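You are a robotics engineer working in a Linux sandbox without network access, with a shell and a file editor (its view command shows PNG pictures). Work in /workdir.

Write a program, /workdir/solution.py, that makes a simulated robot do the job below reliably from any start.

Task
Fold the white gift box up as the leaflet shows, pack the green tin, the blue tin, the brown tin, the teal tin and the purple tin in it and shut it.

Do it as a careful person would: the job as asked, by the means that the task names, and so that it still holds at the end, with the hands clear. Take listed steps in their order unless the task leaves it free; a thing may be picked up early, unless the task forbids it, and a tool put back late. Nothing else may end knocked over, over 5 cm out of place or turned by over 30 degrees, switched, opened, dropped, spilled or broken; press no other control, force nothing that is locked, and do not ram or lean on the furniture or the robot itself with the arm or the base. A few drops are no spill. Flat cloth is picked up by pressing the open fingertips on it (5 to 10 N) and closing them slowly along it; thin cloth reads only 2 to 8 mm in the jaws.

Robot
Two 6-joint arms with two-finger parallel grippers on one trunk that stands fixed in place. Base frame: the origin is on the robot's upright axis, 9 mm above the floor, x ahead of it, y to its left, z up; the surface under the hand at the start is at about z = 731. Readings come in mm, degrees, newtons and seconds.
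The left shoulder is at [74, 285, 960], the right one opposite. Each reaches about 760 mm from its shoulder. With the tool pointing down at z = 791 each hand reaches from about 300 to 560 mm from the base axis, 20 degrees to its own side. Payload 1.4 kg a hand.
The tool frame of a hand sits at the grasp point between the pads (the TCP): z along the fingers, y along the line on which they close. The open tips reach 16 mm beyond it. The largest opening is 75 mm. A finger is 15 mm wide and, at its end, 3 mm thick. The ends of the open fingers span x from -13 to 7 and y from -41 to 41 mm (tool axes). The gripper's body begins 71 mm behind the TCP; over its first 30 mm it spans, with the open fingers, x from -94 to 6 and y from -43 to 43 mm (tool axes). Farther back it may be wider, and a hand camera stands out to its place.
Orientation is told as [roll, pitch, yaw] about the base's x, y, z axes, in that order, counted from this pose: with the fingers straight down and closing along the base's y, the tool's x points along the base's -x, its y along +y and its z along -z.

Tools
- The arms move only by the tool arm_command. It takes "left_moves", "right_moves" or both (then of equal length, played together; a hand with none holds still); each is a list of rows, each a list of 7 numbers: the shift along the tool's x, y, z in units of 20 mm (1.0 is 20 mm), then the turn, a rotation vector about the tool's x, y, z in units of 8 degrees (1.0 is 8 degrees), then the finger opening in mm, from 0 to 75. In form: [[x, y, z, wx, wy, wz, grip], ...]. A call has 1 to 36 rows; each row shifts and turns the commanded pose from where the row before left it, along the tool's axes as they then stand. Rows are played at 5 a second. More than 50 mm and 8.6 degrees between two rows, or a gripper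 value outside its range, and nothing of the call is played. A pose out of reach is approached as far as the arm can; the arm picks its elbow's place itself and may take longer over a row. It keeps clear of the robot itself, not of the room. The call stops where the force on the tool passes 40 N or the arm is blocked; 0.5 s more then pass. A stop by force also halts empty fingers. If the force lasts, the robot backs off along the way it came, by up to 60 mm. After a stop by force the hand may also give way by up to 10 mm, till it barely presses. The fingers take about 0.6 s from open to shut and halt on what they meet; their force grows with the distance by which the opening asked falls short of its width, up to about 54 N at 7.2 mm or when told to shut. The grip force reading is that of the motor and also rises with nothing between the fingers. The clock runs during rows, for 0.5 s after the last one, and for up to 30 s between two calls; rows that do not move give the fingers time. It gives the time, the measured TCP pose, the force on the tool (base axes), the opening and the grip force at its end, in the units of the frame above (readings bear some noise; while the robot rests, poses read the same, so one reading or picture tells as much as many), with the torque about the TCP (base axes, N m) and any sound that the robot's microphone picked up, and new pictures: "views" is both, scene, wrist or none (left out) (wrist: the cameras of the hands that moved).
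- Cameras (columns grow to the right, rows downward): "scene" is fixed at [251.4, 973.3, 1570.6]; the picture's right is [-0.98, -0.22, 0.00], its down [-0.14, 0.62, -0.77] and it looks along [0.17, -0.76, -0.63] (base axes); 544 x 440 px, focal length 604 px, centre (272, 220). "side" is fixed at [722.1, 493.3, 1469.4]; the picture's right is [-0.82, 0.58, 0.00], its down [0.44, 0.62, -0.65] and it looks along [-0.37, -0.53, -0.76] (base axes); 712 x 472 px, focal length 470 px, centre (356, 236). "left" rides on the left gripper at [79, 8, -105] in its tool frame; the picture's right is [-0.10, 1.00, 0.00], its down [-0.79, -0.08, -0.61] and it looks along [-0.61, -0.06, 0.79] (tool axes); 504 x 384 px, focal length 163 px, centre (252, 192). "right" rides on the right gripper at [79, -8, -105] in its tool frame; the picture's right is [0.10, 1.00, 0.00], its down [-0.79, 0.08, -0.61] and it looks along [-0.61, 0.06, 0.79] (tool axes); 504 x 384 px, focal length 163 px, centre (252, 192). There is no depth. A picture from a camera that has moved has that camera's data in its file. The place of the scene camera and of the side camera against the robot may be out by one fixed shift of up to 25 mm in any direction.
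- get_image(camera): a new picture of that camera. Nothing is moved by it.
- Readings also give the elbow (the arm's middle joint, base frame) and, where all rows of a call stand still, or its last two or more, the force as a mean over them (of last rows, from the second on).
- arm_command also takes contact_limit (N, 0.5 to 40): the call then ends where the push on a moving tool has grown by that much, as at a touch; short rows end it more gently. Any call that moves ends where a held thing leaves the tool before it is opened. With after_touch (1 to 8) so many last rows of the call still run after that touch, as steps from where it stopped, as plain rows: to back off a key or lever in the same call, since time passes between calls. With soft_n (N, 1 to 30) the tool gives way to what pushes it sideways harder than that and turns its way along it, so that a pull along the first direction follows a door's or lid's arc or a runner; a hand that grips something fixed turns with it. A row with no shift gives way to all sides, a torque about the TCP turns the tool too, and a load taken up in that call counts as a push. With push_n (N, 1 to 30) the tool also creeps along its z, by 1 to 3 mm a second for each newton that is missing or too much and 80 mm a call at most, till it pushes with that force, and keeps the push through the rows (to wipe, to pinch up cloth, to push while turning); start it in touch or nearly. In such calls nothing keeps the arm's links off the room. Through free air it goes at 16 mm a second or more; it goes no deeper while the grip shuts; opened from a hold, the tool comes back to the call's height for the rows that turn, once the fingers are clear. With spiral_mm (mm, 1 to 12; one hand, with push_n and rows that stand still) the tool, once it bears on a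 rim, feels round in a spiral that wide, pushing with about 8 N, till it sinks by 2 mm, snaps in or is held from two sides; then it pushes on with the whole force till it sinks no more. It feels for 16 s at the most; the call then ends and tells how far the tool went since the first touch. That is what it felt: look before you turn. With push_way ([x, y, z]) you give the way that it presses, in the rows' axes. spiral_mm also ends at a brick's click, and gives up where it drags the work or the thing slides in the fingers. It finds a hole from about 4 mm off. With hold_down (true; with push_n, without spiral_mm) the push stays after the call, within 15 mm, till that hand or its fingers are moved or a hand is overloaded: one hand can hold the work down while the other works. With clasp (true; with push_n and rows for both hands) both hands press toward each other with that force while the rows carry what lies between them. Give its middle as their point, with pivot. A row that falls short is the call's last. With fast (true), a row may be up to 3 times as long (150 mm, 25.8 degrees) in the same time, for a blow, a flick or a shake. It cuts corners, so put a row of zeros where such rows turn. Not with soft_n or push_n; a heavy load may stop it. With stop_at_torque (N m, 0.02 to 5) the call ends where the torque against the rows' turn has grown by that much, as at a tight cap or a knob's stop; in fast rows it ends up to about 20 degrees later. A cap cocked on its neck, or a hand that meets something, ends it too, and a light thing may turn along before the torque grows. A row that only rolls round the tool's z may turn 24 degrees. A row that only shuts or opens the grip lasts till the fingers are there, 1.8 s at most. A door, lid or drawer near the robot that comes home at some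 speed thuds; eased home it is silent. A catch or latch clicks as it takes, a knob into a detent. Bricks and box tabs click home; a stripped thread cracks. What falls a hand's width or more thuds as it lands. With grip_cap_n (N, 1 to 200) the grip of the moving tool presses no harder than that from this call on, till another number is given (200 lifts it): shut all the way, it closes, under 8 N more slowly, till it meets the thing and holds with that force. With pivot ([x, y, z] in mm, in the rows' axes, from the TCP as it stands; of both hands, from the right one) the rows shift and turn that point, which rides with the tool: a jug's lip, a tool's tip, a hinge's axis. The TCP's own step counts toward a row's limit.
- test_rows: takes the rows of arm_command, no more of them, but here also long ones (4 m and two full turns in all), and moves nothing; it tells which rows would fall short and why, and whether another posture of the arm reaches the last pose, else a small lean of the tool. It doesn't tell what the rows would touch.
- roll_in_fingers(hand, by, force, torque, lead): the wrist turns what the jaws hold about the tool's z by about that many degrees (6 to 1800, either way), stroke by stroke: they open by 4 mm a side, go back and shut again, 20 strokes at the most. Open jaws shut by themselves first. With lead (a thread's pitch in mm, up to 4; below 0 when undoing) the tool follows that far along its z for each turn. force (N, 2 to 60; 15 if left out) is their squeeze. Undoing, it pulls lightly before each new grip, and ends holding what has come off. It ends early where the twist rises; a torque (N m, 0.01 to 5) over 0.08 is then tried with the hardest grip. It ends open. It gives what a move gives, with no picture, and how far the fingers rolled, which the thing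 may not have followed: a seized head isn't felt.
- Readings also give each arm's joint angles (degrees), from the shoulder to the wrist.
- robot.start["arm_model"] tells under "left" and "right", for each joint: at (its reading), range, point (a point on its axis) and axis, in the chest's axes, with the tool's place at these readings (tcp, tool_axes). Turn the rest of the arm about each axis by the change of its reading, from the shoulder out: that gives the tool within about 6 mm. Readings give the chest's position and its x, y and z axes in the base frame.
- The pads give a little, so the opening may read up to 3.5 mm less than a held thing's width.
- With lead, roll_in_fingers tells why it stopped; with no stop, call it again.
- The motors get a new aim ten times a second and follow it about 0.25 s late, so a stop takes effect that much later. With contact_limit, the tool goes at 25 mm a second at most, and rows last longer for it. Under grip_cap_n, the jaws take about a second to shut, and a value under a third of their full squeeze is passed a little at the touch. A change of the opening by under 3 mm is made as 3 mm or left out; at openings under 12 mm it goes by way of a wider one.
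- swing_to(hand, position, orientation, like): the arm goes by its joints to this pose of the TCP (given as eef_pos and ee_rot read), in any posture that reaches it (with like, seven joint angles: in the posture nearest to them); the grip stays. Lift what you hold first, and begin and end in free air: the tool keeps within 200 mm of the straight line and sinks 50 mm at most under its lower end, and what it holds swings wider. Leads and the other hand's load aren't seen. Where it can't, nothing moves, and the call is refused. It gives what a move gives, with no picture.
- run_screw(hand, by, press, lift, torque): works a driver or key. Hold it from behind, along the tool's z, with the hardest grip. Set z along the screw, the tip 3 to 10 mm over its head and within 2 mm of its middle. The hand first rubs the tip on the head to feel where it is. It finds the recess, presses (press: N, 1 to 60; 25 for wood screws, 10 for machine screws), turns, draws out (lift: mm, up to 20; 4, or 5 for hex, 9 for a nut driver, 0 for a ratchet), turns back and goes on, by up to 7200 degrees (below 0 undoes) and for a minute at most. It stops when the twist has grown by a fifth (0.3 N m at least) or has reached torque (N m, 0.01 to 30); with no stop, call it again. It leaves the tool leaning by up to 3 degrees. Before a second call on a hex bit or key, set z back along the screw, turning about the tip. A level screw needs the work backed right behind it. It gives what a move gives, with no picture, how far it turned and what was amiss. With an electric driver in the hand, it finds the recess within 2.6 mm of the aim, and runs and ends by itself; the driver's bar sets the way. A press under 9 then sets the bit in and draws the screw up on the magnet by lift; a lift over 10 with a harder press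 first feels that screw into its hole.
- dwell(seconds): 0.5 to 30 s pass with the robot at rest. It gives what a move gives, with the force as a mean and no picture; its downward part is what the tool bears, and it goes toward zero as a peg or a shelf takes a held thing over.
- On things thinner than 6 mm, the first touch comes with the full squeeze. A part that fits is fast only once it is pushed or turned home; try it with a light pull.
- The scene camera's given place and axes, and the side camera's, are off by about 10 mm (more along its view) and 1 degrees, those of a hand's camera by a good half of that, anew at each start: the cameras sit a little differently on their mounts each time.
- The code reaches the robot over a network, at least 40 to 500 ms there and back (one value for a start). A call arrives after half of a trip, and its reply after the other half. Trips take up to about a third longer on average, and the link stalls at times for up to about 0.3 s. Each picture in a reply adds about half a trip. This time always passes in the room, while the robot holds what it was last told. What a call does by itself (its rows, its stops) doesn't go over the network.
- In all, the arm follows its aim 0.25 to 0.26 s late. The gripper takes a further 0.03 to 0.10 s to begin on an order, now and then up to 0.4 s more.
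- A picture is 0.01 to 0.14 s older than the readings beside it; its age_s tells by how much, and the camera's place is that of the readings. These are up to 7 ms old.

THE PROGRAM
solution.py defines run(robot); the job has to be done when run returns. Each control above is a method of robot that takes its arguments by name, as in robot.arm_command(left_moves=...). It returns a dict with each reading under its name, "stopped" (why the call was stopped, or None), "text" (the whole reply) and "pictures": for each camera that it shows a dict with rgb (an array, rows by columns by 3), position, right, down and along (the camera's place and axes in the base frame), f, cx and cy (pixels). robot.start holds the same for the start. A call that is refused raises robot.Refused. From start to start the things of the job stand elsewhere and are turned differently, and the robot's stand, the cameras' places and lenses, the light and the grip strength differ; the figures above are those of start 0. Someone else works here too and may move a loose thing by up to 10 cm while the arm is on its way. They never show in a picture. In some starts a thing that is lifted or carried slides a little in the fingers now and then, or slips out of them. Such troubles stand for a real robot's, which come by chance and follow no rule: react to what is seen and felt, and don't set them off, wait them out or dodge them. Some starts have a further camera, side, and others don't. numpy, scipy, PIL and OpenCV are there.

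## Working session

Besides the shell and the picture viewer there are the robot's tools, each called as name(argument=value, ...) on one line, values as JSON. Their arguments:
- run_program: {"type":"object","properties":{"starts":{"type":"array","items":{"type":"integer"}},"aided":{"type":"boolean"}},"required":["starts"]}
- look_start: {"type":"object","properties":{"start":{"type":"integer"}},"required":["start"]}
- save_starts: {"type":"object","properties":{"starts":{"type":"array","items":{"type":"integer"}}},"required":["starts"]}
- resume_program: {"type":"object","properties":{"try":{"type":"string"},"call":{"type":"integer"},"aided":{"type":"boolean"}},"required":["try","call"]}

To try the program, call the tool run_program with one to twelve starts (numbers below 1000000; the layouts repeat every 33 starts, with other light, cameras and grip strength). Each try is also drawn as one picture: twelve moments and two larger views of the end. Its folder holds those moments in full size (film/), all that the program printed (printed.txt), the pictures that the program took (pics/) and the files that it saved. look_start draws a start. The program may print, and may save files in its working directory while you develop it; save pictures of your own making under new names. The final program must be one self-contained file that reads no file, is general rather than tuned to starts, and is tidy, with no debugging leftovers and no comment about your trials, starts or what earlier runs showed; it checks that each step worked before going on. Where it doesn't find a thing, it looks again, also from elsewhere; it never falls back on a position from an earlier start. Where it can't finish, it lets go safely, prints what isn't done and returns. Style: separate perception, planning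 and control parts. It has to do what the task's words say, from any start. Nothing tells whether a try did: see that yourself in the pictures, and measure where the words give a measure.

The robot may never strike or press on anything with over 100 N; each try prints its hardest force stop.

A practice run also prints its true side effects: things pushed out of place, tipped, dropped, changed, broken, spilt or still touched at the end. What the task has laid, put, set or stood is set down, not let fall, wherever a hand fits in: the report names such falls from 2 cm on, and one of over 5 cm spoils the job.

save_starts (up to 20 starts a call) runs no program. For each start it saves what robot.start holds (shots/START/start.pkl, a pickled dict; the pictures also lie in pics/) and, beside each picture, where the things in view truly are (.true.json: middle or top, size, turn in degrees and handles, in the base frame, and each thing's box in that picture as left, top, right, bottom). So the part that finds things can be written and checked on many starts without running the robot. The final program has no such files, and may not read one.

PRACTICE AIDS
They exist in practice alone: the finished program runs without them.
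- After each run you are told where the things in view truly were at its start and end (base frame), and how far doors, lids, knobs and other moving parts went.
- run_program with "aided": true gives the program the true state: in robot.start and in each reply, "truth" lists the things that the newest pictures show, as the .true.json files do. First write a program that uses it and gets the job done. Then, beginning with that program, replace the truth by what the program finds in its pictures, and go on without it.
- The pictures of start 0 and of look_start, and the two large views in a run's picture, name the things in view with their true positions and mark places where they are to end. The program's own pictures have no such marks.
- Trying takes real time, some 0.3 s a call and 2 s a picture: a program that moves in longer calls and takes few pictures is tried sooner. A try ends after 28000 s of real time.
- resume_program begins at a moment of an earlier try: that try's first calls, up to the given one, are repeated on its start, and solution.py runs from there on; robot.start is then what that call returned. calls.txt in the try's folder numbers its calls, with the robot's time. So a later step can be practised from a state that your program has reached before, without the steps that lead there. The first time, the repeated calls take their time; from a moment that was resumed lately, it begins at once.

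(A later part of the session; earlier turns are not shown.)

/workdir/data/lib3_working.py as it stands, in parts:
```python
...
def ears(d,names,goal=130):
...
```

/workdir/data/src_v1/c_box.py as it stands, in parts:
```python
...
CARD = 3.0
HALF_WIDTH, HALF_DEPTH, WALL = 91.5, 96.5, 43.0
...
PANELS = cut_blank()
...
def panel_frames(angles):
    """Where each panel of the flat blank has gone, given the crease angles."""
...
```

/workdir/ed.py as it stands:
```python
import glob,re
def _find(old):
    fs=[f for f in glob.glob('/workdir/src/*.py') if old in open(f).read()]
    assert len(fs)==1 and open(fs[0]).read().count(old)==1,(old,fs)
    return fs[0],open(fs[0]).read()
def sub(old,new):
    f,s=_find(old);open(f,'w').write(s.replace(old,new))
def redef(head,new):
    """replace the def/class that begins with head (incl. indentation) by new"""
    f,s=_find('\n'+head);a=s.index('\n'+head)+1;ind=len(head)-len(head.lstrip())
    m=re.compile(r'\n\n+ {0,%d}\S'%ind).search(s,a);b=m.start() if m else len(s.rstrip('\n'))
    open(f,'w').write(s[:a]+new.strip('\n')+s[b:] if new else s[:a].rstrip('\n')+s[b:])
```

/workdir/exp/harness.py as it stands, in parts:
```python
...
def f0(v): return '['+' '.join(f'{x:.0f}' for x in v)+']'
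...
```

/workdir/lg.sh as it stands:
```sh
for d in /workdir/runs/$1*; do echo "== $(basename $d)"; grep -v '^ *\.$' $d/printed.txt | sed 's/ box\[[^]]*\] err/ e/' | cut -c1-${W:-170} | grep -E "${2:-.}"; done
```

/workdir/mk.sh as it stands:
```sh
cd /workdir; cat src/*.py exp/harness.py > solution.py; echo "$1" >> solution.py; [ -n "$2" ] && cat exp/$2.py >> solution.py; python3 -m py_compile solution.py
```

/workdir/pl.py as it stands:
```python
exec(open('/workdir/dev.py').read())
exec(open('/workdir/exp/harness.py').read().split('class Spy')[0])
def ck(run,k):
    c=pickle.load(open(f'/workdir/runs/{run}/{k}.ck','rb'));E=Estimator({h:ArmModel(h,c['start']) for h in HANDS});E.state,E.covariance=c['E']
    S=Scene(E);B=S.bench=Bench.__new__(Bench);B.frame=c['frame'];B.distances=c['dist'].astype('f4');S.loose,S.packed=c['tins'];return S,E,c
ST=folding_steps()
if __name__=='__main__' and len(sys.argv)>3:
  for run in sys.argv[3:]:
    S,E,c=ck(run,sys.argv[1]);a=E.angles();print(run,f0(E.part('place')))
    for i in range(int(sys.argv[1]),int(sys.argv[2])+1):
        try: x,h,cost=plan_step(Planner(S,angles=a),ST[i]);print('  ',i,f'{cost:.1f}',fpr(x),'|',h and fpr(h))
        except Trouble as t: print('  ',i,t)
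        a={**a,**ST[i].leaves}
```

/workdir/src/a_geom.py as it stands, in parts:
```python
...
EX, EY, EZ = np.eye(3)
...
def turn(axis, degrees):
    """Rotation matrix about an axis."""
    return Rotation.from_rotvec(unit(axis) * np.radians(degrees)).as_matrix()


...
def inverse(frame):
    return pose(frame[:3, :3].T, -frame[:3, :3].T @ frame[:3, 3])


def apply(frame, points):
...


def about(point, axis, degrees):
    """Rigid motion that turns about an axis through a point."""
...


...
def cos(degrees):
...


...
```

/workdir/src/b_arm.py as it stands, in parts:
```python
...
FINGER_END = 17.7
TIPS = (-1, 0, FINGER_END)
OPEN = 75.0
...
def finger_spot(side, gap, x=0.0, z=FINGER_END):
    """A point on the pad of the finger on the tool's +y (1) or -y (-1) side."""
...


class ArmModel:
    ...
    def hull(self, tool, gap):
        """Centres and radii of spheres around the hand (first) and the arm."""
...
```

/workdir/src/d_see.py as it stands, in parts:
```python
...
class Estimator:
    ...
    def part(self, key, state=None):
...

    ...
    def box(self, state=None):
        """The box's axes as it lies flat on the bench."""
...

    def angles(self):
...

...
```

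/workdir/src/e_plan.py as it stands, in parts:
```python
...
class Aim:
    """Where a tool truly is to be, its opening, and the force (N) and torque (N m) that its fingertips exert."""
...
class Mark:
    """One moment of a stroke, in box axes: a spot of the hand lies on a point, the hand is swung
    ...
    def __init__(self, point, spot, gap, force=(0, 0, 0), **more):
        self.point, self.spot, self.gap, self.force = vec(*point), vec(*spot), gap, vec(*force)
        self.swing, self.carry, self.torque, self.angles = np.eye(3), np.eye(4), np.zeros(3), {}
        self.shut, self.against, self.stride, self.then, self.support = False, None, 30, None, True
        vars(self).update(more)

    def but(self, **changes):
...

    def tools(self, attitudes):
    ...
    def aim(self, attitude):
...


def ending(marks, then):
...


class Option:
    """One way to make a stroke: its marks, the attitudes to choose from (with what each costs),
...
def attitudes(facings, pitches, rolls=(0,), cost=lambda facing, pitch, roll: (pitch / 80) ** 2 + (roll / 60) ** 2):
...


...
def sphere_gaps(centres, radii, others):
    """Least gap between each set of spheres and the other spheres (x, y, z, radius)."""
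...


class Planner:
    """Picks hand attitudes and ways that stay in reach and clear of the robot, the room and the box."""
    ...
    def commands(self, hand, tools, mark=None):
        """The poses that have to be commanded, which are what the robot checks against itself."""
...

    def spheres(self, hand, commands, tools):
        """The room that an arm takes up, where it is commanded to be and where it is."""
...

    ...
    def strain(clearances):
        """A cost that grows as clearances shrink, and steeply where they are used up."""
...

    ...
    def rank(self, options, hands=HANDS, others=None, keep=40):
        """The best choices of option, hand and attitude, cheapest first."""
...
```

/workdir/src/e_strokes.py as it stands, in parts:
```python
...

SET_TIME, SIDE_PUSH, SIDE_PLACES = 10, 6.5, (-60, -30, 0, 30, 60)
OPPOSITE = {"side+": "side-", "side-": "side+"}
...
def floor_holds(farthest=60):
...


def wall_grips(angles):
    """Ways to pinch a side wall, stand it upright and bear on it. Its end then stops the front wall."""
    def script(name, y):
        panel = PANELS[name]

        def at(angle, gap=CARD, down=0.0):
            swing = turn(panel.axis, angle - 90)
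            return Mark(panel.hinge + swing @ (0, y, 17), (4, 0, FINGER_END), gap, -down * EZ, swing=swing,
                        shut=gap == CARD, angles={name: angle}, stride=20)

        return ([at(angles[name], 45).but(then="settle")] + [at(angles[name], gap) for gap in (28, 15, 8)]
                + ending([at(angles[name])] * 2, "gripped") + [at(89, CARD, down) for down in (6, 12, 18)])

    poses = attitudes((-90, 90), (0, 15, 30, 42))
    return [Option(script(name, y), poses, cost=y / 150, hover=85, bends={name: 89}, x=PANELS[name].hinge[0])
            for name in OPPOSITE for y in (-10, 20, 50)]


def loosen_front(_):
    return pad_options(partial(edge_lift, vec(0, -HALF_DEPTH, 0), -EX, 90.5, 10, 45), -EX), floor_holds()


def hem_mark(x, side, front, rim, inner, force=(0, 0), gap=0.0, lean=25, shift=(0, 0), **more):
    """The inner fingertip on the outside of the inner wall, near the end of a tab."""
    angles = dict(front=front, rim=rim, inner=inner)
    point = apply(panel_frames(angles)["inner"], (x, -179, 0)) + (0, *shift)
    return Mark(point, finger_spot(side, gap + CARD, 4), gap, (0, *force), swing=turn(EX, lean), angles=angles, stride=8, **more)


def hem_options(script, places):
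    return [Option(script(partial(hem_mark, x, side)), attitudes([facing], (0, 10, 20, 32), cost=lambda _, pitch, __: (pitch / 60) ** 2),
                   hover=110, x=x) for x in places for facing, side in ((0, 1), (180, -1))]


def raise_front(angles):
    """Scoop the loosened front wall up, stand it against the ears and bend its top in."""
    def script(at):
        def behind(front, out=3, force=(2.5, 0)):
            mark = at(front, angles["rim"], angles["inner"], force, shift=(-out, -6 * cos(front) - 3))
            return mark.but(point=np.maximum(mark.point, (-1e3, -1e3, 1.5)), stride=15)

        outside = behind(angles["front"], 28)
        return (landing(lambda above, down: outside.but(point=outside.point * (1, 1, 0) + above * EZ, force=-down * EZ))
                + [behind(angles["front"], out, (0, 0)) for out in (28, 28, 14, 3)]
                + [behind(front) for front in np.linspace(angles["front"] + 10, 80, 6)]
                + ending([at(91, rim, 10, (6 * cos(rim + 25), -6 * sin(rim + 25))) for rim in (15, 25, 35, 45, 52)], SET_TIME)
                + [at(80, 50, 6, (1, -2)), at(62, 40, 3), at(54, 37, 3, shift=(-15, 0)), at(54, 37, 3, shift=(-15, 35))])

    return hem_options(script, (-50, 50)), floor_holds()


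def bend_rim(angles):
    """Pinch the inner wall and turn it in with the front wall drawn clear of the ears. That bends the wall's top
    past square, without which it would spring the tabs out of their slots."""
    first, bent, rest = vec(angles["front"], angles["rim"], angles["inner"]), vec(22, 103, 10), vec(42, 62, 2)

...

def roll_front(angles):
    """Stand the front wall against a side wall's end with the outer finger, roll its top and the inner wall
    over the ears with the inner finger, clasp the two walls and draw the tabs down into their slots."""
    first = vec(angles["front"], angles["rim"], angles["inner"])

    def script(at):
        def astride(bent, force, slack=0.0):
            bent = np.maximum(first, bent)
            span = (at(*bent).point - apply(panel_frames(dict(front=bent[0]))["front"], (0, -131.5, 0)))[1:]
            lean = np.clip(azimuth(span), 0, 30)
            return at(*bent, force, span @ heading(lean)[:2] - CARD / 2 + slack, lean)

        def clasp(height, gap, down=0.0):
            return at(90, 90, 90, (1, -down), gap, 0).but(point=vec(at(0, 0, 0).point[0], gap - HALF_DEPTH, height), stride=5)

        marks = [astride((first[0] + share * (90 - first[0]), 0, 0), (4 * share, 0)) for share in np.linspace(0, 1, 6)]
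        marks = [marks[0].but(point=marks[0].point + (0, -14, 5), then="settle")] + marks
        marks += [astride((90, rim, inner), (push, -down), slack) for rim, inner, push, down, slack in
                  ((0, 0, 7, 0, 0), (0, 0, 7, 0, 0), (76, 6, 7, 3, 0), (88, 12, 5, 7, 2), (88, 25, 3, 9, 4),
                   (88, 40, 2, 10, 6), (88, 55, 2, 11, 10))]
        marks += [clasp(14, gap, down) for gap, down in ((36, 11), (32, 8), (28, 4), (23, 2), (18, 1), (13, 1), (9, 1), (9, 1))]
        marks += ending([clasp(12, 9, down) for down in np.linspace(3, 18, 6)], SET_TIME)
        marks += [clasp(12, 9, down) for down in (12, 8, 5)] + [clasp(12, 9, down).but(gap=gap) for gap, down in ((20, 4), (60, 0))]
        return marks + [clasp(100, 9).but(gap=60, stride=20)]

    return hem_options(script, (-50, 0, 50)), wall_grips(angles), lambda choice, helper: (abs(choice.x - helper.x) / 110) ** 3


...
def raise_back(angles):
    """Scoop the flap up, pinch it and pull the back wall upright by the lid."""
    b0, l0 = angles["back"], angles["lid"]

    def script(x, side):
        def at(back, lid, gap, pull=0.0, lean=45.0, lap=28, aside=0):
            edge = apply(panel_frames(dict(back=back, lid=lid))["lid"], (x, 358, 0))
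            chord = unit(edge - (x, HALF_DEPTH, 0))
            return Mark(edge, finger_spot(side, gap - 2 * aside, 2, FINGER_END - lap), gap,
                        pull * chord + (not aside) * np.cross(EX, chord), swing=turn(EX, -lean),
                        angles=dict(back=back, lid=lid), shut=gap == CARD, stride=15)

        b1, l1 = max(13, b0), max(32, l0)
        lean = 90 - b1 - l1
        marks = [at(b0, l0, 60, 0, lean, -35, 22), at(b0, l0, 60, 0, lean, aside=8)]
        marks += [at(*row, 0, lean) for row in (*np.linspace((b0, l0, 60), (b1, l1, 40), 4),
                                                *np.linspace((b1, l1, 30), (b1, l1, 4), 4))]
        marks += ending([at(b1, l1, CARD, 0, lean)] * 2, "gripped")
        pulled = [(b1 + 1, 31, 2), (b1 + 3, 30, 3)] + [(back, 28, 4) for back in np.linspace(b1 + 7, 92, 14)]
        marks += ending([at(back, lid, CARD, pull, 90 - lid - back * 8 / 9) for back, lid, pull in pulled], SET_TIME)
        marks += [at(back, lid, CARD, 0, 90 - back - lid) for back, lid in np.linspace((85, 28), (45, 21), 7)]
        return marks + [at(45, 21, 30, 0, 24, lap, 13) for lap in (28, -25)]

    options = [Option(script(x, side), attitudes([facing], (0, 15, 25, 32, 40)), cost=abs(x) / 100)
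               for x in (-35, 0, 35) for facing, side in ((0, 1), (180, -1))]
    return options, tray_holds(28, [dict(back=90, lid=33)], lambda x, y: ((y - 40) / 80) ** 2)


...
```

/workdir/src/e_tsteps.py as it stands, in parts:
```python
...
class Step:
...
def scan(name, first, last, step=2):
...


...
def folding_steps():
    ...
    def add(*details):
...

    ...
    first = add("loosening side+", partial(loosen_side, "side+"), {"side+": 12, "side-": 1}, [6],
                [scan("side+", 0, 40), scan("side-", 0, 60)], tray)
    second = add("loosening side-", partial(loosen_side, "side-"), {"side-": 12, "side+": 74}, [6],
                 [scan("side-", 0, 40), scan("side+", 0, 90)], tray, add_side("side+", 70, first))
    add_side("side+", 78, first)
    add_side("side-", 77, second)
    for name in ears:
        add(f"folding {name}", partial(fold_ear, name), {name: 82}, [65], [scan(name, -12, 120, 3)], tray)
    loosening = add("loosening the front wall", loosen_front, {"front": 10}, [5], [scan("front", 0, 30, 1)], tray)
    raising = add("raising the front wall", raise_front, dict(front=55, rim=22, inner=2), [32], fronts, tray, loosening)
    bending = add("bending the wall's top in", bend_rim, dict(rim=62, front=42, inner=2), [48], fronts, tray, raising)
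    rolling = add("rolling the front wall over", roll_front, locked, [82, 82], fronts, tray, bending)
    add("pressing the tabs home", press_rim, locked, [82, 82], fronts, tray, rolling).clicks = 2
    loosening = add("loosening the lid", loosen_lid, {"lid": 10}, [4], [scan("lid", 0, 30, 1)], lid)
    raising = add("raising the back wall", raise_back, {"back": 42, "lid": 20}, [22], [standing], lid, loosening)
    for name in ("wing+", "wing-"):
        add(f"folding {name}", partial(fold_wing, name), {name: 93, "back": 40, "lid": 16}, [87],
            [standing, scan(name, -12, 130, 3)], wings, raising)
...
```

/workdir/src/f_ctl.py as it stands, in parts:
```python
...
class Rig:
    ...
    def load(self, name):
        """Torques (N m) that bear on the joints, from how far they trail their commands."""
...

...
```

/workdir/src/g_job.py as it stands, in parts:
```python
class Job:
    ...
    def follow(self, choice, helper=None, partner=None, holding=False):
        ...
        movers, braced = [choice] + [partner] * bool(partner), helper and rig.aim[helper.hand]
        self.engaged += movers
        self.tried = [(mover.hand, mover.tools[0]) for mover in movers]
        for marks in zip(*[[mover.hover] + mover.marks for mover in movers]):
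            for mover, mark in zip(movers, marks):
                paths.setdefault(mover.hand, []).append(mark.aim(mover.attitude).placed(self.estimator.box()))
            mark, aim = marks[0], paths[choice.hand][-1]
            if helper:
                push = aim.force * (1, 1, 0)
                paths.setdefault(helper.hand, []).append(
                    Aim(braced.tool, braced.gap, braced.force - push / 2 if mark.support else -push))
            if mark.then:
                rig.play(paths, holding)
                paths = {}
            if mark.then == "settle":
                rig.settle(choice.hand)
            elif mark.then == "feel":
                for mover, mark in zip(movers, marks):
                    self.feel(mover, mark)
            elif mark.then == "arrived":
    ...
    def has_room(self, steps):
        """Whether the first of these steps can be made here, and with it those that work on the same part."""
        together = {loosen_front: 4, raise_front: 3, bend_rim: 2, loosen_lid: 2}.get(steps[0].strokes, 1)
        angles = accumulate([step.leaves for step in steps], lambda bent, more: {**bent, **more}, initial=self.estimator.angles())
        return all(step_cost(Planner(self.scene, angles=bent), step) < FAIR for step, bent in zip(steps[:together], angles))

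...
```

```bash
cd /workdir && ./lg.sh 090
```

```text
== 090_start14
11 bending the wall's top in #346
    l[0 160](40,-0,0) #349  0.4
    r[0 -130](-0,20,-16) #356 
  check #379 e[-5 -2 -3 -0] front=37/41 rim=60/58 inner=2/1
12 rolling the front wall over #379
    l[-97 50](-90,15,1) #382 
       399 [-158 84] [-141 93] F[-0 -0 1] side-=89 front=41 front ear-=86 rim=58 back ear-=79 side+=72 back ear+=81 front ear+=82
       401 [-159 61] [-141 71] F[-0 0 1]
       403 [-159 59] [-142 69] F[0 -0 1]
       405 [-158 60] [-141 70] F[0 -0 1]
       407 [-158 60] [-140 70] F[0 -1 2]
       409 [-141 57] [-121 69] F[0 0 0]
       411 [-126 58] [-97 74] F[-0 0 1] front=60 front ear-=87
       413 [-106 55] [-72 77] F[-0 0 1] rim=62
       415 [-87 55] [-50 79] F[0 2 -1] front=78 rim=68 inner=2 front ear+=95
       417 [-73 54] [-35 77] F[-0 3 -3] front=91 front ear-=90 side+=76 front ear+=114
       419 [-71 50] [-32 61] F[0 2 -7] rim=77 side+=81 front ear+=120
       421 [-71 44] [-31 48] F[1 -0 -13] rim=91 inner=3 side+=92 front ear+=124
       423 [-70 43] [-34 47] F[2 -0 -17]
       425 [-71 43] [-39 46] F[1 0 -17]
       427 [-74 44] [-56 45] F[1 -0 -9] front=86 rim=95 front ear+=119
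       429 [-74 43] [-65 44] F[1 -0 -9]
       431 [-74 43] [-66 44] F[2 0 -18]
       433 [-75 42] [-66 43] F[2 1 -26]
       436 [-75 43] [-66 44] F[1 -0 -14] front ear+=117
       438 [-76 44] [-56 46] F[2 -1 -13] front=83 rim=96 front ear+=115
       440 [-77 43] [-42 48] F[2 -2 -11] inner=6 front ear+=114
       442 [-78 44] [-29 51] F[2 -3 -10] front=81 front ear+=108
       444 [-111 46] [-51 49] F[1 -0 -3] front=42 front ear-=86 rim=88 side+=76 front ear+=82
       446 [-119 84] [-59 85] F[0 0 2] front=44 rim=58 inner=2 side+=75
       448 [-119 100] [-59 100] F[0 -0 2]
    r[0 -140](-0,-0,0) #397 
  check #460 e[-6 -1 -4 -1] side+=74/75 side-=82/82 front ear+=87/82 front ear-=85/80 front=39/44 rim=61/58 inner=4/2
    l[96 50](-90,42,-1) #463 
   !! 480 ['stopped in row 2 (left hand): the force on the tool passed its limit at 54 N (the readings are from after the ']
       480 [-161 97] [-141 108] F[0 0 0] side-=82 front ear-=80 back=2 side+=86 front ear+=85
    r[50 -137](-0,32,0) #478 
rolling the front wall over: stopped in row 2 (left hand): the force on the tool passed its limit at 54 N (the readings are from after the stop); the commanded pose is no
  check #492 e[-5 -1 -3 -0] side+=75/75 side-=81/81 front ear+=86/82 front ear-=84/80 front=38/44 rim=61/58 inner=3/2
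END 189s cpu 21s calls 492 views 18 every row is in reach
```

```bash
cd /workdir && python3 - <<'EOF'
import pickle
for n,k,kw,r in pickle.load(open('runs/090_start14/calls.pkl','rb')):
    if (388<n<402 or 468<n<486) and 'left_contact_force' in r: print(n,k,len(kw.get('left_moves',[])),r['left_contact_force'],r['left_wrist_torque'],r['left_joint angles'],r['left_finger_gap'],r['left_eef_pos'])
c=pickle.load(open('runs/081_start14/11.ck','rb'));print(c['start']['arm_model']['left']['range'])
EOF
```

```text
390 arm_command 1 [-1.0, 0.5, 0.0] [-0.03, -0.02, -0.04] [56.4, 17.2, 0.0, 144.1, -3.8, 100.7, -27.0] 45.0 [260.8, 89.0, 768.4]
392 arm_command 5 [-0.4, 0.7, 0.6] [-0.02, -0.01, 0.02] [56.3, 17.2, 0.0, 144.1, -3.9, 100.7, -27.0] 2.0 [261.5, 89.0, 768.7]
394 arm_command 5 [-1.2, 0.1, 17.4] [-0.16, -0.09, 0.03] [46.3, 20.8, 0.0, 133.7, 11.9, 84.0, -32.7] 2.0 [267.9, 91.6, 767.9]
396 arm_command 0 [-2.1, -1.0, 16.5] [-0.02, -0.08, 0.05] [46.3, 20.8, 0.0, 133.7, 12.0, 84.0, -32.7] 2.0 [267.8, 91.9, 767.8]
399 arm_command 3 [0.2, -1.2, 6.6] [0.02, -0.1, -0.06] [46.0, 23.0, 0.0, 134.3, 12.4, 84.3, -32.9] 3.0 [259.5, 103.8, 755.3]
401 arm_command 3 [0.6, -0.5, 6.4] [0.03, -0.05, -0.04] [46.0, 23.0, 0.0, 134.3, 12.4, 84.3, -32.9] 3.0 [259.5, 103.9, 755.3]
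469 arm_command 1 [0.4, -0.3, -0.6] [0.0, -0.01, -0.04] [12.8, 49.5, 0.0, 88.9, 38.5, 47.5, -60.5] 44.6 [449.8, 125.3, 764.7]
471 arm_command 1 [1.3, 0.0, -1.2] [-0.01, 0.01, 0.01] [12.7, 49.5, 0.0, 88.5, 38.9, 47.5, -60.5] 44.6 [451.3, 125.7, 766.4]
473 arm_command 5 [-0.4, 0.6, -0.1] [0.01, -0.01, 0.03] [12.6, 49.5, 0.0, 88.7, 38.5, 47.5, -60.2] 2.0 [451.6, 126.2, 765.7]
475 arm_command 4 [1.5, -1.2, 15.5] [-0.24, 0.08, 0.03] [15.1, 38.5, 0.0, 110.0, 13.6, 53.9, -58.5] 2.0 [441.1, 127.1, 763.1]
477 arm_command 0 [1.5, -0.9, 15.1] [-0.28, -0.01, 0.04] [15.1, 38.5, 0.0, 110.0, 13.6, 53.9, -58.4] 2.0 [441.0, 127.3, 763.0]
480 arm_command 3 [-0.4, 0.2, 1.8] [-0.06, -0.05, 0.0] [15.1, 39.3, 0.0, 110.6, 12.9, 55.7, -58.3] 9.8 [438.0, 133.2, 753.2]
482 arm_command 0 [0.8, 0.4, 1.3] [-0.07, 0.02, 0.02] [15.0, 39.4, 0.0, 110.6, 13.2, 55.8, -58.4] 10.4 [437.2, 133.9, 752.8]
484 arm_command 9 [0.5, -0.7, -1.6] [0.06, 0.01, 0.07] [8.6, 30.5, 0.0, 110.1, 28.8, 55.1, -66.6] 26.4 [428.0, 181.4, 803.3]
[[-148.0, 173.0], [-88.0, 118.0], [0.0, 0.0], [2.0, 175.0], [-88.0, 88.0], [2.0, 178.0], [-118.0, 118.0]]
```

```bash
cd /workdir && python3 - <<'EOF'
exec(open('/workdir/ed.py').read())
sub("braced.force - push / 2 if mark.support else -push))","braced.force - push / 2 if mark.support else -push, shut=braced.shut))")
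redef('def wall_grips(','''
def wall_grips(angles):
    """Ways to pinch a side wall, best the one that leans more, stand it upright and bear on the floor.
    The wall's end then stops the front wall."""
    def script(name, y):
        panel, first = PANELS[name], angles[name]

        def at(angle, gap=CARD, down=0.0, above=0.0):
            swing = turn(panel.axis, angle - 90)
            return Mark(panel.hinge + swing @ (0, y, CARD / 2 + above), (4, 0, FINGER_END), gap, -down * EZ, swing=swing,
                        shut=gap == CARD, angles={name: angle}, stride=20)

        return ([at(first, 45, 0, 14).but(then="settle"), at(first, 28, 0, 9), at(first, 15, 0, 4), at(first, 8)]
                + ending([at(first, 8, 3), at(first, 8, 3), at(first, CARD, 3), at(first, CARD, 3)], "gripped")
                + [at(89, CARD, down) for down in (3, 8, 13, 18)])

    poses = attitudes((-90, 90), (0, 15, 30, 42))
    return [Option(script(name, y), poses, cost=y / 150 + np.clip((angles[name] - angles[opposite] - 2) / 4, 0, 1.2), hover=85,
                   bends={name: 89}, x=PANELS[name].hinge[0]) for name, opposite in OPPOSITE.items() for y in (-10, 20, 50)]


def off_centre(choice, helper):
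    return (abs(choice.x - helper.x) / 130) ** 3
''')
sub("return hem_options(script, (-50, 50)), floor_holds()","return hem_options(script, (-50, 50)), wall_grips(angles), off_centre")
sub("Option(script(partial(hem_mark, x, side))","Option(script(x, side)")
sub('''    def script(at):
        def behind(''','''    def script(x, side):
        at = partial(hem_mark, x, side)

        def behind(''')
redef('def roll_front(','''
def roll_front(angles):
    """Stand the front wall against a side wall's end with the outer fingertip, tilt the hand about it so that the inner
    finger rolls the inner wall over the ears, clasp the two walls and draw the tabs down into their slots."""
    def script(x, side):
        def at(gap, lean, push, down=0.0, height=33, front=90, out=0.0):
            frame = panel_frames(dict(front=front))["front"]
            return Mark(apply(frame, (x, -HALF_DEPTH - height, -out)), finger_spot(-side, gap, 4), gap, push * frame[:3, 2] - down * EZ,
                        swing=turn(EX, lean), angles=dict(front=front) if lean > 20 else dict(front=90, rim=90, inner=90), stride=8)

        first = min(angles["front"], 70)
        marks = [at(OPEN, 42, 0, front=first, out=12).but(stride=20, then="settle")]
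        marks += [at(OPEN, 42, 5.5 * share, front=first + share * (90 - first)) for share in np.linspace(0, 1, 7)]
        marks += ending([at(OPEN, 42, 8)] * 2, 1)
        marks += [at(*row) for row in ((46, 42, 8), (43, 30, 7, 3), (40, 16, 5, 6), (38, 0, 3, 8), (38, 0, 2, 10, 27),
                                       (35, 0, 1.5, 11, 20), (31, 0, 1, 10, 14), (27, 0, 1, 5, 13), (20, 0, 0, 2, 13),
                                       (13, 0, 0, 1, 13), (9, 0, 0, 1, 13), (9, 0, 0, 1, 13))]
        marks += ending([at(9, 0, 1, down, 11) for down in np.linspace(3, 18, 6)], SET_TIME)
        marks += [at(9, 0, 1, down, 11) for down in (12, 8, 5)]
        return marks + [at(gap, 0, 0, down, height, out=gap / 2 - 4.5).but(stride=stride)
                        for gap, down, height, stride in ((20, 4, 11, 5), (60, 0, 11, 8), (60, 0, 100, 20))]

    return hem_options(script, (-50, 0, 50)), wall_grips(angles), off_centre
''')
EOF
python3 pl.py 10 12 081_start{0,1,2,4,14,17} | grep -v ' 11 '; grep -n '^\(9\|10\) ' runs/081_start*/printed.txt | sed 's/printed.*:/ /; s/runs.081_//' | cut -d' ' -f1,2,7 | xargs
```

```text
081_start0 [383 138 729 10]
   10 1.0 r[50 -202](0,10,25) | l[96 50](-90,30,-1)
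   12 1.3 r[50 -130](-0,20,0) | l[96 50](-90,30,-1)
081_start1 [380 84 730 2]
   10 1.7 r[-50 -205](0,10,25) | l[-94 50](-90,30,1)
   12 1.8 r[0 -130](-0,-0,0) | l[-94 50](-90,15,1)
081_start2 [371 -7 740 11]
   10 2.3 r[50 -204](0,10,25) | l[95 20](-90,42,-1) box=0
   12 2.5 r[0 -130](-0,-0,0) | l[-94 50](-90,15,1)
081_start4 [389 29 746 14]
   10 1.2 r[50 -206](0,10,25) | l[95 50](-90,30,-1)
   12 1.8 r[50 -130](-0,20,0) | l[95 50](-90,30,-1)
081_start14 [367 58 732 8]
   10 3.9 r[-50 -206](0,10,25) | l[96 50](-90,42,-1) box=-0
   12 2.8 r[0 -130](-0,-0,0) | l[-94 50](-90,15,1)
081_start17 [408 9 743 2]
   10 1.0 r[-50 -203](-0,-0,25) | l[-95 50](-90,30,1)
   12 1.5 r[0 -130](-0,-0,0) | l[-95 50](-90,15,1)
start0/ 9 #350 start0/ 10 #458 start1/ 9 #292 start1/ 10 #392 start14/ 9 #276 start14/ 10 #312 start17/ 9 #248 start17/ 10 #318 start2/ 9 #344 start2/ 10 #440 start4/ 9 #356 start4/ 10 #422
```

```bash
cd /workdir && python3 - <<'EOF'
exec(open('/workdir/ed.py').read())
redef('def hem_options(','''
def hem_options(script, angles):
    options = [Option(script(x, side), attitudes([facing], (0, 10, 20, 32), cost=lambda _, pitch, __: (pitch / 60) ** 2),
                      hover=110, x=x) for x in (-50, -20, 20, 50) for facing, side in ((0, 1), (180, -1))]
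    return options, wall_grips(angles), lambda choice, helper: (abs(choice.x - helper.x) / 140) ** 3
''')
redef('def off_centre(','')
sub("hem_options(script, (-50, 50)), wall_grips(angles), off_centre","hem_options(script, angles)")
sub("hem_options(script, (-50, 0, 50)), wall_grips(angles), off_centre","hem_options(script, angles)")
sub("for y in (-10, 20, 50)]","for y in (0, 30, 60)]")
EOF
python3 pl.py 10 12 081_start{1,2,14} | grep -v ' 11 '; ./mk.sh "RESUME=[('081_start%d'%k,9) for k in (1,2,4,14,17)];UNTIL=13;CHECKS=6;FINE=3;FS='roll'"
```

```text
081_start1 [380 84 730 2]
   10 1.5 r[-20 -205](0,10,25) | l[-94 60](-90,15,1)
   12 1.8 r[-20 -130](-0,-0,0) | l[-94 60](-90,15,1)
081_start2 [371 -7 740 11]
   10 1.9 r[20 -204](0,10,25) | l[95 60](-90,30,-1)
   12 2.2 r[20 -130](-0,10,0) | l[95 60](-90,30,-1)
081_start14 [367 58 732 8]
   10 2.6 r[-50 -206](0,10,25) | l[-94 60](-90,15,1)
   12 2.8 r[20 -130](-0,10,0) | l[-94 60](-90,15,1)
```

resume_program(try="081_start1", call=292, aided=true)

```text
start 1: the program ran to its end; ended at 1012 s after 216 calls; force stops 0; side effects: none; picture: runs/091_start1/film.png
truly, at the start (base frame, mm): white gift box middle [359.0, 98.0, 733.0], turned -25.0 degrees; tin middle [361.0, -276.0, 744.0], turned -158.0 degrees; white gift box inside top [360.0, 100.0, 734.0], turned -25.0 degrees; tin middle [504.0, -196.0, 744.0], turned -7.0 degrees; tin middle [434.0, -183.0, 744.0], turned 6.0 degrees; tin middle [253.0, -122.0, 744.0], turned -104.0 degrees; tin middle [656.0, -226.0, 744.0], turned -135.0 degrees; white gift box front wall middle [309.0, -8.0, 733.0], turned to -0.0 degrees (shut 90.0, open 0.0); white gift box left front ear middle [206.0, 38.0, 733.0], turned to -0.0 degrees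 (shut 90.0, open 0.0); white gift box wall top middle [298.0, -31.0, 733.0], turned to 0.0 degrees (shut 90.0, open 0.0); white gift box inner wall middle [287.0, -53.0, 733.0], turned to 0.0 degrees (shut 90.0, open 0.0); white gift box left side middle [257.0, 147.0, 733.0], turned to 0.0 degrees (shut 90.0, open 0.0); white gift box right front ear middle [410.0, -59.0, 733.0], turned to 0.0 degrees (shut 90.0, open 0.0); white gift box right side middle [462.0, 50.0, 733.0], turned to 0.0 degrees (shut 90.0, open 0.0); white gift box back wall middle [410.0, 205.0, 733.0], turned to 0.0 degrees (shut 90.0, open 0.0); white gift box left back ear middle [308.0, 253.0, 733.0], turned to 0.0 degrees (shut 90.0, open 0.0)
truly, at the end (base frame, mm): white gift box middle [382.0, 78.0, 733.0], turned 1.0 degrees; tin middle [361.0, -276.0, 744.0], turned -158.0 degrees; white gift box inside top [382.0, 79.0, 734.0], turned 1.0 degrees; tin middle [504.0, -196.0, 744.0], turned -7.0 degrees; tin middle [434.0, -183.0, 744.0], turned 6.0 degrees; tin middle [253.0, -122.0, 744.0], turned -104.0 degrees; tin middle [656.0, -226.0, 744.0], turned -135.0 degrees; white gift box lid flap middle [374.0, 417.0, 733.0], turned to 0.1 degrees (shut 90.0, open 0.0); driftwood stick middle [271.0, -465.0, 740.0], turned -96.0 degrees; driftwood stick middle [391.0, -461.0, 740.0], turned -91.0 degrees; driftwood stick middle [330.0, -483.0, 740.0], turned -95.0 degrees; new spool middle [396.0, 525.0, 751.0], turned 177.0 degrees; white gift box lid middle [377.0, 309.0, 733.0], turned to -1.7 degrees (shut 90.0, open 0.0); white gift box left lid wing middle [273.0, 309.0, 734.0], turned to 1.3 degrees (shut 90.0, open 0.0); drag knob middle [296.0, 530.0, 741.0], turned -93.0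 degrees; driftwood stick middle [449.0, -499.0, 740.0], turned -99.0 degrees
truly, parts that move: white gift box front wall turns from 90 (shut) to 0 (open) degrees: -0 at the start, -0 to 41 on the way, 19.5 at the end; white gift box left front ear turns from 90 (shut) to 0 (open) degrees: -0 at the start, -0 to 82.5 on the way, 82.4 at the end; white gift box wall top turns from 90 (shut) to 0 (open) degrees: 0 at the start, -0.8 to 62.9 on the way, 40.4 at the end; white gift box inner wall turns from 90 (shut) to 0 (open) degrees: 0 at the start, -1.2 to 13.6 on the way, 0.5 at the end; white gift box left side turns from 90 (shut) to 0 (open) degrees: 0 at the start, 0 to 89.2 on the way, 81.8 at the end; white gift box right front ear turns from 90 (shut) to 0 (open) degrees: 0 at the start, 0 to 81.2 on the way, 81.1 at the end; white gift box right side turns from 90 (shut) to 0 (open) degrees: 0 at the start, 0 to 89.2 on the way, 75.6 at the end; white gift box back wall turns from 90 (shut) to 0 (open) degrees: 0 at the start, 0 to 1.4 on the way, 1.4 at the end
                                                                                                                                                                                                                                                                                                                                                                                                                                                                                                                                                                                                                                                                                                                                                                                                                                                                                                                                                                                                                                                                                                                                                                                                                                                                                                                                                         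                                                                                                                                                                                                                                                                                                                                                                                                                                                                                                                                                                                                                                                                                                                                                                                                                                                                                                                                                                                                                                                                                                                                                                                                                                         .
```

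```bash
cd /workdir && ./lg.sh 091
```

```text
== 091_start1
9 loosening the front wall #292
    l[0 60](40,-0,0) #295  0.0
    r[0 -201](-0,15,6) #302  -0.7
  check #329 e[-10 7 -1 1] front=0/1
    l[0 60](40,-0,0) #332  -0.2
    r[0 -201](-0,30,6) #339  -0.5
  check #364 e[-10 6 -1 1] front=1/1
    l[0 60](40,-0,0) #367  -0.1
    r[0 -201](-0,-0,6) #374  0.6
  check #395 e[-10 6 -1 1] front=14/-0 rim=0/31
10 raising the front wall #395
    l[-94 60](-90,15,1) #398 
    r[-20 -205](0,10,25) #407  -0.0
  check #434 e[-11 6 -1 1] front=2/-0 rim=39/40 inner=-4/1
    l[0 60](40,-0,0) #437  0.1
    r[0 -201](-0,-0,6) #444  0.5
  check #465 e[-11 7 -1 1] front=22/21
    l[96 60](-90,30,-1) #468 
    r[50 -185](-0,-0,25) #481  -0.8
  check #508 e[-11 6 -1 2] front=21/20 rim=36/40 inner=2/0
END 383s cpu 31s calls 508 views 36 every row is in reach
```

```bash
cd /workdir && python3 - <<'EOF'
exec(open('/workdir/ed.py').read())
redef('def loosen_front(','')
redef('def hem_mark(','')
redef('def hem_options(','''
def hem_options(script, angles):
    """Strokes with the jaws lying across the front wall, each on the side that the other hand grips."""
    options = [Option(script(x, side), attitudes([facing], (0, 10, 20, 32), cost=lambda _, pitch, __: (pitch / 60) ** 2),
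                      hover=90, x=x) for x in (-50, -20, 20, 50) for facing, side in ((0, -1), (180, 1))]
    return options, wall_grips(angles), lambda choice, helper: (abs(choice.x - helper.x) / 85) ** 10
''')
redef('def raise_front(','''
def raise_front(angles):
    """While the other hand tilts the box, get the outer finger under the front wall, then sweep it up against the ears."""
    def script(x, side):
        def at(front, force=0.0, out=0.0, tilted=0.0, support=0.0):
            frame = panel_frames({**angles, "front": front})["inner"]
            pad = turn(EX, -max(front + angles["rim"] + angles["inner"], 90 - HEM_LEAN))
            tilt = about((-np.sign(x) * HALF_WIDTH, 0, 0), -x * EY, tilted * np.degrees(25 / (HALF_WIDTH + abs(x))))
            return Mark(apply(frame, (x, -188, 0)) + 27 * pad[:, 1] - out * EY, finger_spot(side, OPEN, 4), OPEN, force * pad[:, 2],
                        swing=turn(EX, HEM_LEAN), angles=dict(front=front), carry=tilt, support=support, stride=12)

        first, second = angles["front"], max(angles["front"], 16)
        tilted = (second - first) / 16
        return ([at(second, out=36).but(then="settle"), at(first, 0, 34, tilted).but(then=1), at(first, 0, 0, tilted)]
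                + [at(first + share * (second - first), 2.5 * share * tilted, 0, tilted * (1 - share)) for share in (0.25, 0.5, 0.75, 1)]
                + [at(second, 2.5 * tilted, support=support) for support in (0.2, 0.5, 1)]
                + [at(front, 3, support=1) for front in np.linspace(second, 88, 8)[1:]] + [at(90, 3.7, support=1).but(then=SET_TIME)]
                + [at(front, force, support=1) for front, force in ((80, 2), (65, 1), (50, 0))] + [at(50, 0, 20)])

    return hem_options(script, angles)
''')
sub("finger_spot(-side, gap, 4), gap, push","finger_spot(side, gap, 4), gap, push")
s=open('src/e_strokes.py').read().replace("at(OPEN, 42,","at(OPEN, HEM_LEAN,").replace("(46, 42, 8)","(46, HEM_LEAN, 8)");open('src/e_strokes.py','w').write(s)
sub("SET_TIME, SIDE_PUSH, SIDE_PLACES = 10, 6.5, (-60, -30, 0, 30, 60)","SET_TIME, SIDE_PUSH, SIDE_PLACES, HEM_LEAN = 10, 6.5, (-60, -30, 0, 30, 60), 42")
sub('''                push = aim.force * (1, 1, 0)
                paths.setdefault(helper.hand, []).append(
                    Aim(braced.tool, braced.gap, braced.force - push / 2 if mark.support else -push, shut=braced.shut))
''','''                box, force = self.estimator.box(), mark.support * braced.force - (1 - mark.support / 2) * aim.force * (1, 1, 0)
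                paths.setdefault(helper.hand, []).append(
                    Aim(box @ mark.carry @ inverse(box) @ braced.tool, braced.gap, force, shut=braced.shut))
''')
sub("False, None, 30, None, True","False, None, 30, None, 1.0")
sub('''    loosening = add("loosening the front wall", loosen_front, {"front": 10}, [5], [scan("front", 0, 30, 1)], tray)
''','')
sub("dict(front=55, rim=22, inner=2), [32], fronts, tray, loosening)","dict(front=55, rim=1, inner=1), [30], fronts, tray)")
sub("{loosen_front: 4, raise_front","{raise_front")
EOF
python3 pl.py 9 11 081_start{0,1,2,14}; ./mk.sh "RESUME=[('081_start%d'%k,9) for k in (1,2,4,14,17)];UNTIL=12;CHECKS=4;FINE=3;FS='roll'"
```

```text
081_start0 [383 137 729 10]
   9 0.9 r[20 -203](0,10,42) | l[96 30](-90,15,-1)
   10 0.5 r[0 -136](-0,32,-16) | l[0 160](20,-0,0)
   11 1.2 r[50 -130](-0,20,0) | l[96 60](-90,30,-1)
081_start1 [380 82 730 2]
   9 1.7 r[-50 -203](-0,20,42) | l[-95 60](-90,15,1)
   10 0.5 r[0 -136](-0,32,-16) | l[0 160](20,-0,0)
   11 1.7 r[-20 -130](-0,-0,0) | l[-95 60](-90,15,1)
081_start2 [372 -8 740 11]
   9 1.9 r[50 -203](0,10,42) | l[95 60](-90,30,-1)
   10 0.2 r[0 -136](0,10,-16) | l[0 160](60,-0,0)
   11 2.2 r[50 -130](-0,20,0) | l[95 60](-90,30,-1)
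081_start14 [367 55 732 7]
   9 2.9 r[-50 -203](-0,20,42) | l[-94 60](-90,15,1)
   10 0.3 r[0 -136](-0,20,-16) | l[0 160](40,-0,0)
   11 3.0 r[-20 -130](-0,-0,0) | l[-94 60](-90,15,1)
```

resume_program(try="081_start1", call=292, aided=true)

```text
start 1: the program ran to its end; ended at 889 s after 182 calls; force stops 1, the hardest at 169 N; side effects: none; picture: runs/092_start1/film.png
truly, at the start (base frame, mm): white gift box middle [359.0, 98.0, 733.0], turned -25.0 degrees; tin middle [361.0, -276.0, 744.0], turned -158.0 degrees; white gift box inside top [360.0, 100.0, 734.0], turned -25.0 degrees; tin middle [504.0, -196.0, 744.0], turned -7.0 degrees; tin middle [434.0, -183.0, 744.0], turned 6.0 degrees; tin middle [253.0, -122.0, 744.0], turned -104.0 degrees; tin middle [656.0, -226.0, 744.0], turned -135.0 degrees; white gift box front wall middle [309.0, -8.0, 733.0], turned to -0.0 degrees (shut 90.0, open 0.0); white gift box left front ear middle [206.0, 38.0, 733.0], turned to -0.0 degrees (shut 90.0, open 0.0); white gift box wall top middle [298.0, -31.0, 733.0], turned to 0.0 degrees (shut 90.0, open 0.0); white gift box inner wall middle [287.0, -53.0, 733.0], turned to 0.0 degrees (shut 90.0, open 0.0); white gift box left side middle [257.0, 147.0, 733.0], turned to 0.0 degrees (shut 90.0, open 0.0); white gift box right front ear middle [410.0, -59.0, 733.0], turned to 0.0 degrees (shut 90.0, open 0.0); white gift box right side middle [462.0, 50.0, 733.0], turned to 0.0 degrees (shut 90.0, open 0.0); white gift box back wall middle [410.0, 205.0, 733.0], turned to 0.0 degrees (shut 90.0, open 0.0); white gift box left back ear middle [308.0, 253.0, 733.0], turned to 0.0 degrees (shut 90.0, open 0.0)
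truly, at the end (base frame, mm): white gift box middle [454.0, 39.0, 733.0], turned 0.0 degrees; tin middle [361.0, -276.0, 744.0], turned -158.0 degrees; white gift box inside top [454.0, 41.0, 734.0], turned 0.0 degrees; tin middle [504.0, -196.0, 744.0], turned -7.0 degrees; tin middle [434.0, -183.0, 744.0], turned 6.0 degrees; tin middle [253.0, -122.0, 744.0], turned -104.0 degrees; tin middle [656.0, -226.0, 744.0], turned -135.0 degrees; driftwood stick middle [391.0, -461.0, 740.0], turned -91.0 degrees; driftwood stick middle [330.0, -483.0, 740.0], turned -95.0 degrees; driftwood stick middle [271.0, -465.0, 740.0], turned -96.0 degrees; driftwood stick middle [449.0, -499.0, 740.0], turned -99.0 degrees; white gift box lid middle [454.0, 270.0, 733.0], turned to -1.8 degrees (shut 90.0, open 0.0); white gift box left lid wing middle [351.0, 273.0, 734.0], turned to 1.3 degrees (shut 90.0, open 0.0); white gift box lid flap middle [454.0, 379.0, 733.0], turned to 0.1 degrees (shut 90.0, open 0.0); driftwood stick middle [510.0, -482.0, 740.0], turned -92.0 degrees; white gift box left back ear middle [376.0, 135.0, 762.0], turned to 82.7 degrees (shut 90.0, open 0.0)
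truly, parts that move: white gift box front wall turns from 90 (shut) to 0 (open) degrees: -0 at the start, -0 to 90.6 on the way, 50.9 at the end; white gift box left front ear turns from 90 (shut) to 0 (open) degrees: -0 at the start, -0 to 91.5 on the way, 82.3 at the end; white gift box wall top turns from 90 (shut) to 0 (open) degrees: 0 at the start, -4.9 to 10.7 on the way, -0.1 at the end; white gift box inner wall turns from 90 (shut) to 0 (open) degrees: 0 at the start, 0 to 133.2 on the way, 75.7 at the end; white gift box left side turns from 90 (shut) to 0 (open) degrees: 0 at the start, 0 to 90.8 on the way, 65.8 at the end; white gift box right front ear turns from 90 (shut) to 0 (open) degrees: 0 at the start, 0 to 93 on the way, 81.2 at the end; white gift box right side turns from 90 (shut) to 0 (open) degrees: 0 at the start, 0 to 89.4 on the way, 74.7 at the end; white gift box back wall turns from 90 (shut) to 0 (open) degrees: 0 at the start, 0 to 4.2 on the way, 1.5 at the end
                                                                                                                                                                                                                                                                                                                                                                                                                                                                                                                                                                                                                                                                                                                                                                                                                                                                                                                                                                                                                                                                                                                                                                                                                                                                                                                                                                                                                                        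                                                                                                                                                                                                                                                                                                                                                                                                                                                                                                                                                                                                                                                                                                                                                                                                                                                                                                                                                                                                                                                                                                                                                          .
```

```bash
cd /workdir && ./lg.sh 092
```

```text
== 092_start1
9 raising the front wall #292
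    l[-95 60](-90,15,1) #295 
    r[-50 -203](-0,20,42) #310 
  check #336 e[-10 4 -1 1] front=54/51 rim=-1/1 inner=-1/1
10 bending the wall's top in #336
    l[0 160](20,-0,0) #339  -1.9
    r[0 -137](-0,32,-16) #346 
  check #371 e[-9 6 -1 1] front=44/44 rim=55/1 inner=0/60
11 rolling the front wall over #371
    l[-94 60](-90,15,1) #374 
       391 [-132 51] [-76 100] F[-0 0 0] front=44 front ear-=85 inner=60 side-=89 front ear+=81 side+=73 back ear-=83 back ear+=83
       393 [-132 13] [-76 63] F[-0 0 -0]
       395 [-131 12] [-76 62] F[-0 0 -0]
       397 [-130 14] [-75 64] F[-0 1 -1]
       399 [-117 28] [-62 78] F[-0 1 -0] front=52
       401 [-102 36] [-48 86] F[-0 3 0] front=79 front ear-=89 front ear+=86
       403 [-94 39] [-39 89] F[-0 8 -1] front=91 front ear+=93
       405 [-94 38] [-39 89] F[-0 8 -1] side-=90
       408 [-91 38] [-52 75] F[-0 7 1] front ear-=92
       410 [-89 45] [-52 68] F[-1 7 -6] rim=-4 inner=68
       412 [-89 44] [-48 55] F[-0 4 -11] inner=82
       414 [-88 44] [-46 48] F[0 2 -16] rim=-2 inner=92 side+=76
       416 [-93 44] [-52 47] F[0 2 -16] front=86 front ear-=89 inner=97 front ear+=88
       418 [-97 44] [-55 46] F[0 0 -11] front=80 rim=3 inner=98 side+=78
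       420 [-97 44] [-56 46] F[1 2 -17] front ear+=87
       422 [-97 43] [-56 46] F[1 2 -25]
       424 [-99 43] [-57 45] F[1 2 -28]
   !! 425 ['stopped (right hand): the force on the tool passed its limit at 169 N (the readings are from after the stop); ']
       427 [-96 10] [-66 12] F[-0 -1 -4] front=87 rim=5 inner=133 front ear+=89 side+=89 back=3
       429 [-99 17] [-70 18] F[-1 -1 -5]
       431 [-100 36] [-57 39] F[0 -1 -10] front=77 rim=-0 inner=76 side-=88 front ear+=85 side+=76
       433 [-107 63] [-47 69] F[0 -0 -11] front=62 front ear-=87 front ear+=82
       435 [-108 117] [-48 124] F[-0 -1 -11] front=52
       437 [-109 136] [-49 143] F[-0 -1 -12]
    r[-20 -130](-0,-0,0) #389 
  check #449 e[-8 7 -2 1] side+=75/75 side-=72/72 front ear+=83/81 front ear-=89/82 front=44/52 rim=62/-0 inner=15/76
    l[-96 60](-90,30,1) #452 
rolling the front wall over: there is nothing between the fingers
  check #474 e[-8 8 -2 1] side+=74/75 side-=65/66 front ear+=83/81 front ear-=88/82 front=44/51 rim=62/-0 inner=15/76
END 293s cpu 27s calls 474 views 23 every row is in reach
```

```bash
cd /workdir && cat > t1.py <<'EOF'
exec(open('/workdir/pl.py').read())
def clasp(x,pitch): return Option([Mark((x,-93,12),(4,0,FINGER_END),9,(0,0,-4))],attitudes([0],[pitch]))
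def presses():
    turns,costs=attitudes((-135,-120,-105,-90,-75,-60,-45,45,60,75,90,105,120),[0],cost=lambda f,*_:cos(f)**2)
    L=list(product((-12,0,12,24),(0,12)))
    poses=np.concatenate([turn(EX,-b)@turn(EY,-a)@turns for a,b in L]),np.concatenate([costs+(a/25)**2+b/50 for a,b in L])
    return [Option([Mark((x,-91.5,47),TIPS,0),Mark((x,-91.5,47),TIPS,0,(0,0,-30))],poses,hover=90) for x in (-70,-35,0,35,70)]
for run in ['081_start%d'%k for k in (0,1,2,17)]:
    S,E,c=ck(run,9);a={**E.angles(),**ST[11].leaves};P=Planner(S,angles=a);print(run,f0(E.part('place')))
    pr=P.rank(presses(),['left'],keep=200)
    for x in (-65,-40,-15,15,40,65):
        row=[]
        for pitch in (-30,-15,0,15,30,42):
            ch=P.rank([clasp(x,pitch)],['right'])
            if not ch: row.append('   -   ');continue
            t=ch[0].tools[-1];o=P.spheres('right',P.commands('right',t,ch[0].marks[-1]),t)
            best=(99,0)
            T=np.array([p.tools for p in pr]);g=np.min([sphere_gaps(*P.arms['left'].hull(P.commands('left',T[:,k],pr[0].keys[k]),OPEN),o) for k in range(T.shape[1])],0)-12
            tot=np.array([p.cost for p in pr])+P.strain({'other arm':g})+ch[0].cost;k=tot.argmin()
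            row.append(f'{min(tot[k],9.9):.1f}@{pr[k].marks[0].point[0]:3.0f}')
        print(f'{x:4d}',*row)
EOF
python3 t1.py
```

```text
081_start0 [383 137 729 10]
 -65    -       -    9.9@ 70 6.4@ 70 1.5@ 70    -   
 -40    -       -    9.9@-70 9.9@ 70 1.4@ 70 1.4@ 70
 -15    -       -    9.9@-70 9.9@-70 9.9@ 70 1.7@ 70
  15    -       -       -    9.9@-70 9.9@-70 9.9@ 70
  40    -       -       -    9.9@-70 9.9@-70 9.9@ 70
  65    -       -       -    9.9@-35 9.9@-70    -   
081_start1 [380 82 730 2]
 -65    -    9.9@-35 9.9@ 70 1.6@ 70    -       -   
 -40    -    9.9@-35 9.9@-35 9.9@ 70 1.5@ 70 2.3@ 70
 -15    -    9.9@-35 9.9@-70 9.9@ 70 4.9@ 70 1.7@ 70
  15    -       -    9.9@-35 9.9@-70 9.9@ 70 9.9@ 70
  40    -       -    9.9@-35 9.9@-35 9.9@-70 9.9@ 70
  65    -       -       -    9.9@-35 9.9@-35    -   
081_start2 [372 -8 740 11]
 -65    -    9.9@-70 9.9@-70 4.5@ 70    -       -   
 -40    -    9.9@-35 9.9@-70 9.9@ 70 9.9@ 70 2.8@ 35
 -15    -    9.9@-35 9.9@-70 9.9@-70 9.9@ 70 9.9@ 35
  15    -    9.9@  0 9.9@-35 9.9@-70 9.9@ 35 9.9@ 70
  40    -       -    9.9@  0 9.9@-70 9.9@-70 9.9@ 35
  65    -       -    9.9@  0 9.9@-35 9.9@-70    -   
081_start17 [409 8 744 2]
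 -65    -    9.9@-70 9.9@-70 9.9@ 70 1.8@ 70    -   
 -40    -    9.9@-70 9.9@-35 9.9@ 70 6.2@ 70    -   
 -15    -    9.9@-70 9.9@-70 9.9@-70 9.9@ 70 9.9@ 70
  15    -       -    9.9@-70 9.9@-70 9.9@-70 9.9@ 70
  40    -       -    9.9@-35 9.9@-70 9.9@-70 9.9@ 70
  65    -       -       -    9.9@-35 9.9@-70    -   
```

```bash
cd /workdir && python3 - <<'EOF'
import pickle
for n,k,kw,r in pickle.load(open('runs/092_start1/calls.pkl','rb')):
    if (378<n<388 or 450<n<466) and k=='arm_command': print(n,len(kw.get('left_moves',[])),r['left_contact_force'],r['left_finger_gap'],r['left_eef_pos'],r['left_ee_rot'])
EOF
python3 vw.py 092_start1 449 452 floor,side-,side+,inner
```

```text
380 1 [-1.0, 0.7, -0.1] 44.6 [287.0, 121.4, 767.6] [11.8, -16.9, -91.1]
382 1 [-0.9, 0.6, 0.9] 44.6 [289.3, 120.3, 768.5] [12.2, -16.8, -91.2]
384 7 [-0.4, -0.4, 3.9] 2.0 [291.7, 120.3, 757.1] [12.4, -17.0, -91.1]
386 5 [-2.2, -1.9, 17.7] 2.0 [291.8, 121.9, 753.4] [3.5, -16.8, -89.2]
451 13 [-2.1, 1.5, 1.6] 44.8 [385.9, 77.5, 881.0] [33.3, -34.3, -102.9]
454 5 [-1.0, 0.0, 1.5] 44.8 [391.4, 69.0, 813.9] [33.7, -34.5, -103.4]
456 1 [0.3, 0.1, -0.1] 44.8 [380.5, 74.8, 799.1] [30.9, -33.0, -102.9]
458 1 [0.0, 0.6, 3.8] 44.8 [374.1, 76.1, 791.6] [29.0, -32.2, -102.4]
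460 1 [-1.4, 0.7, 3.0] 44.8 [369.1, 80.4, 781.9] [27.1, -31.4, -101.2]
462 7 [0.0, -0.8, 1.8] 0.0 [367.3, 86.6, 761.3] [23.8, -30.6, -99.0]
464 3 [-2.1, 0.6, 1.3] 0.0 [377.7, 81.1, 772.1] [26.1, -31.9, -99.7]
```

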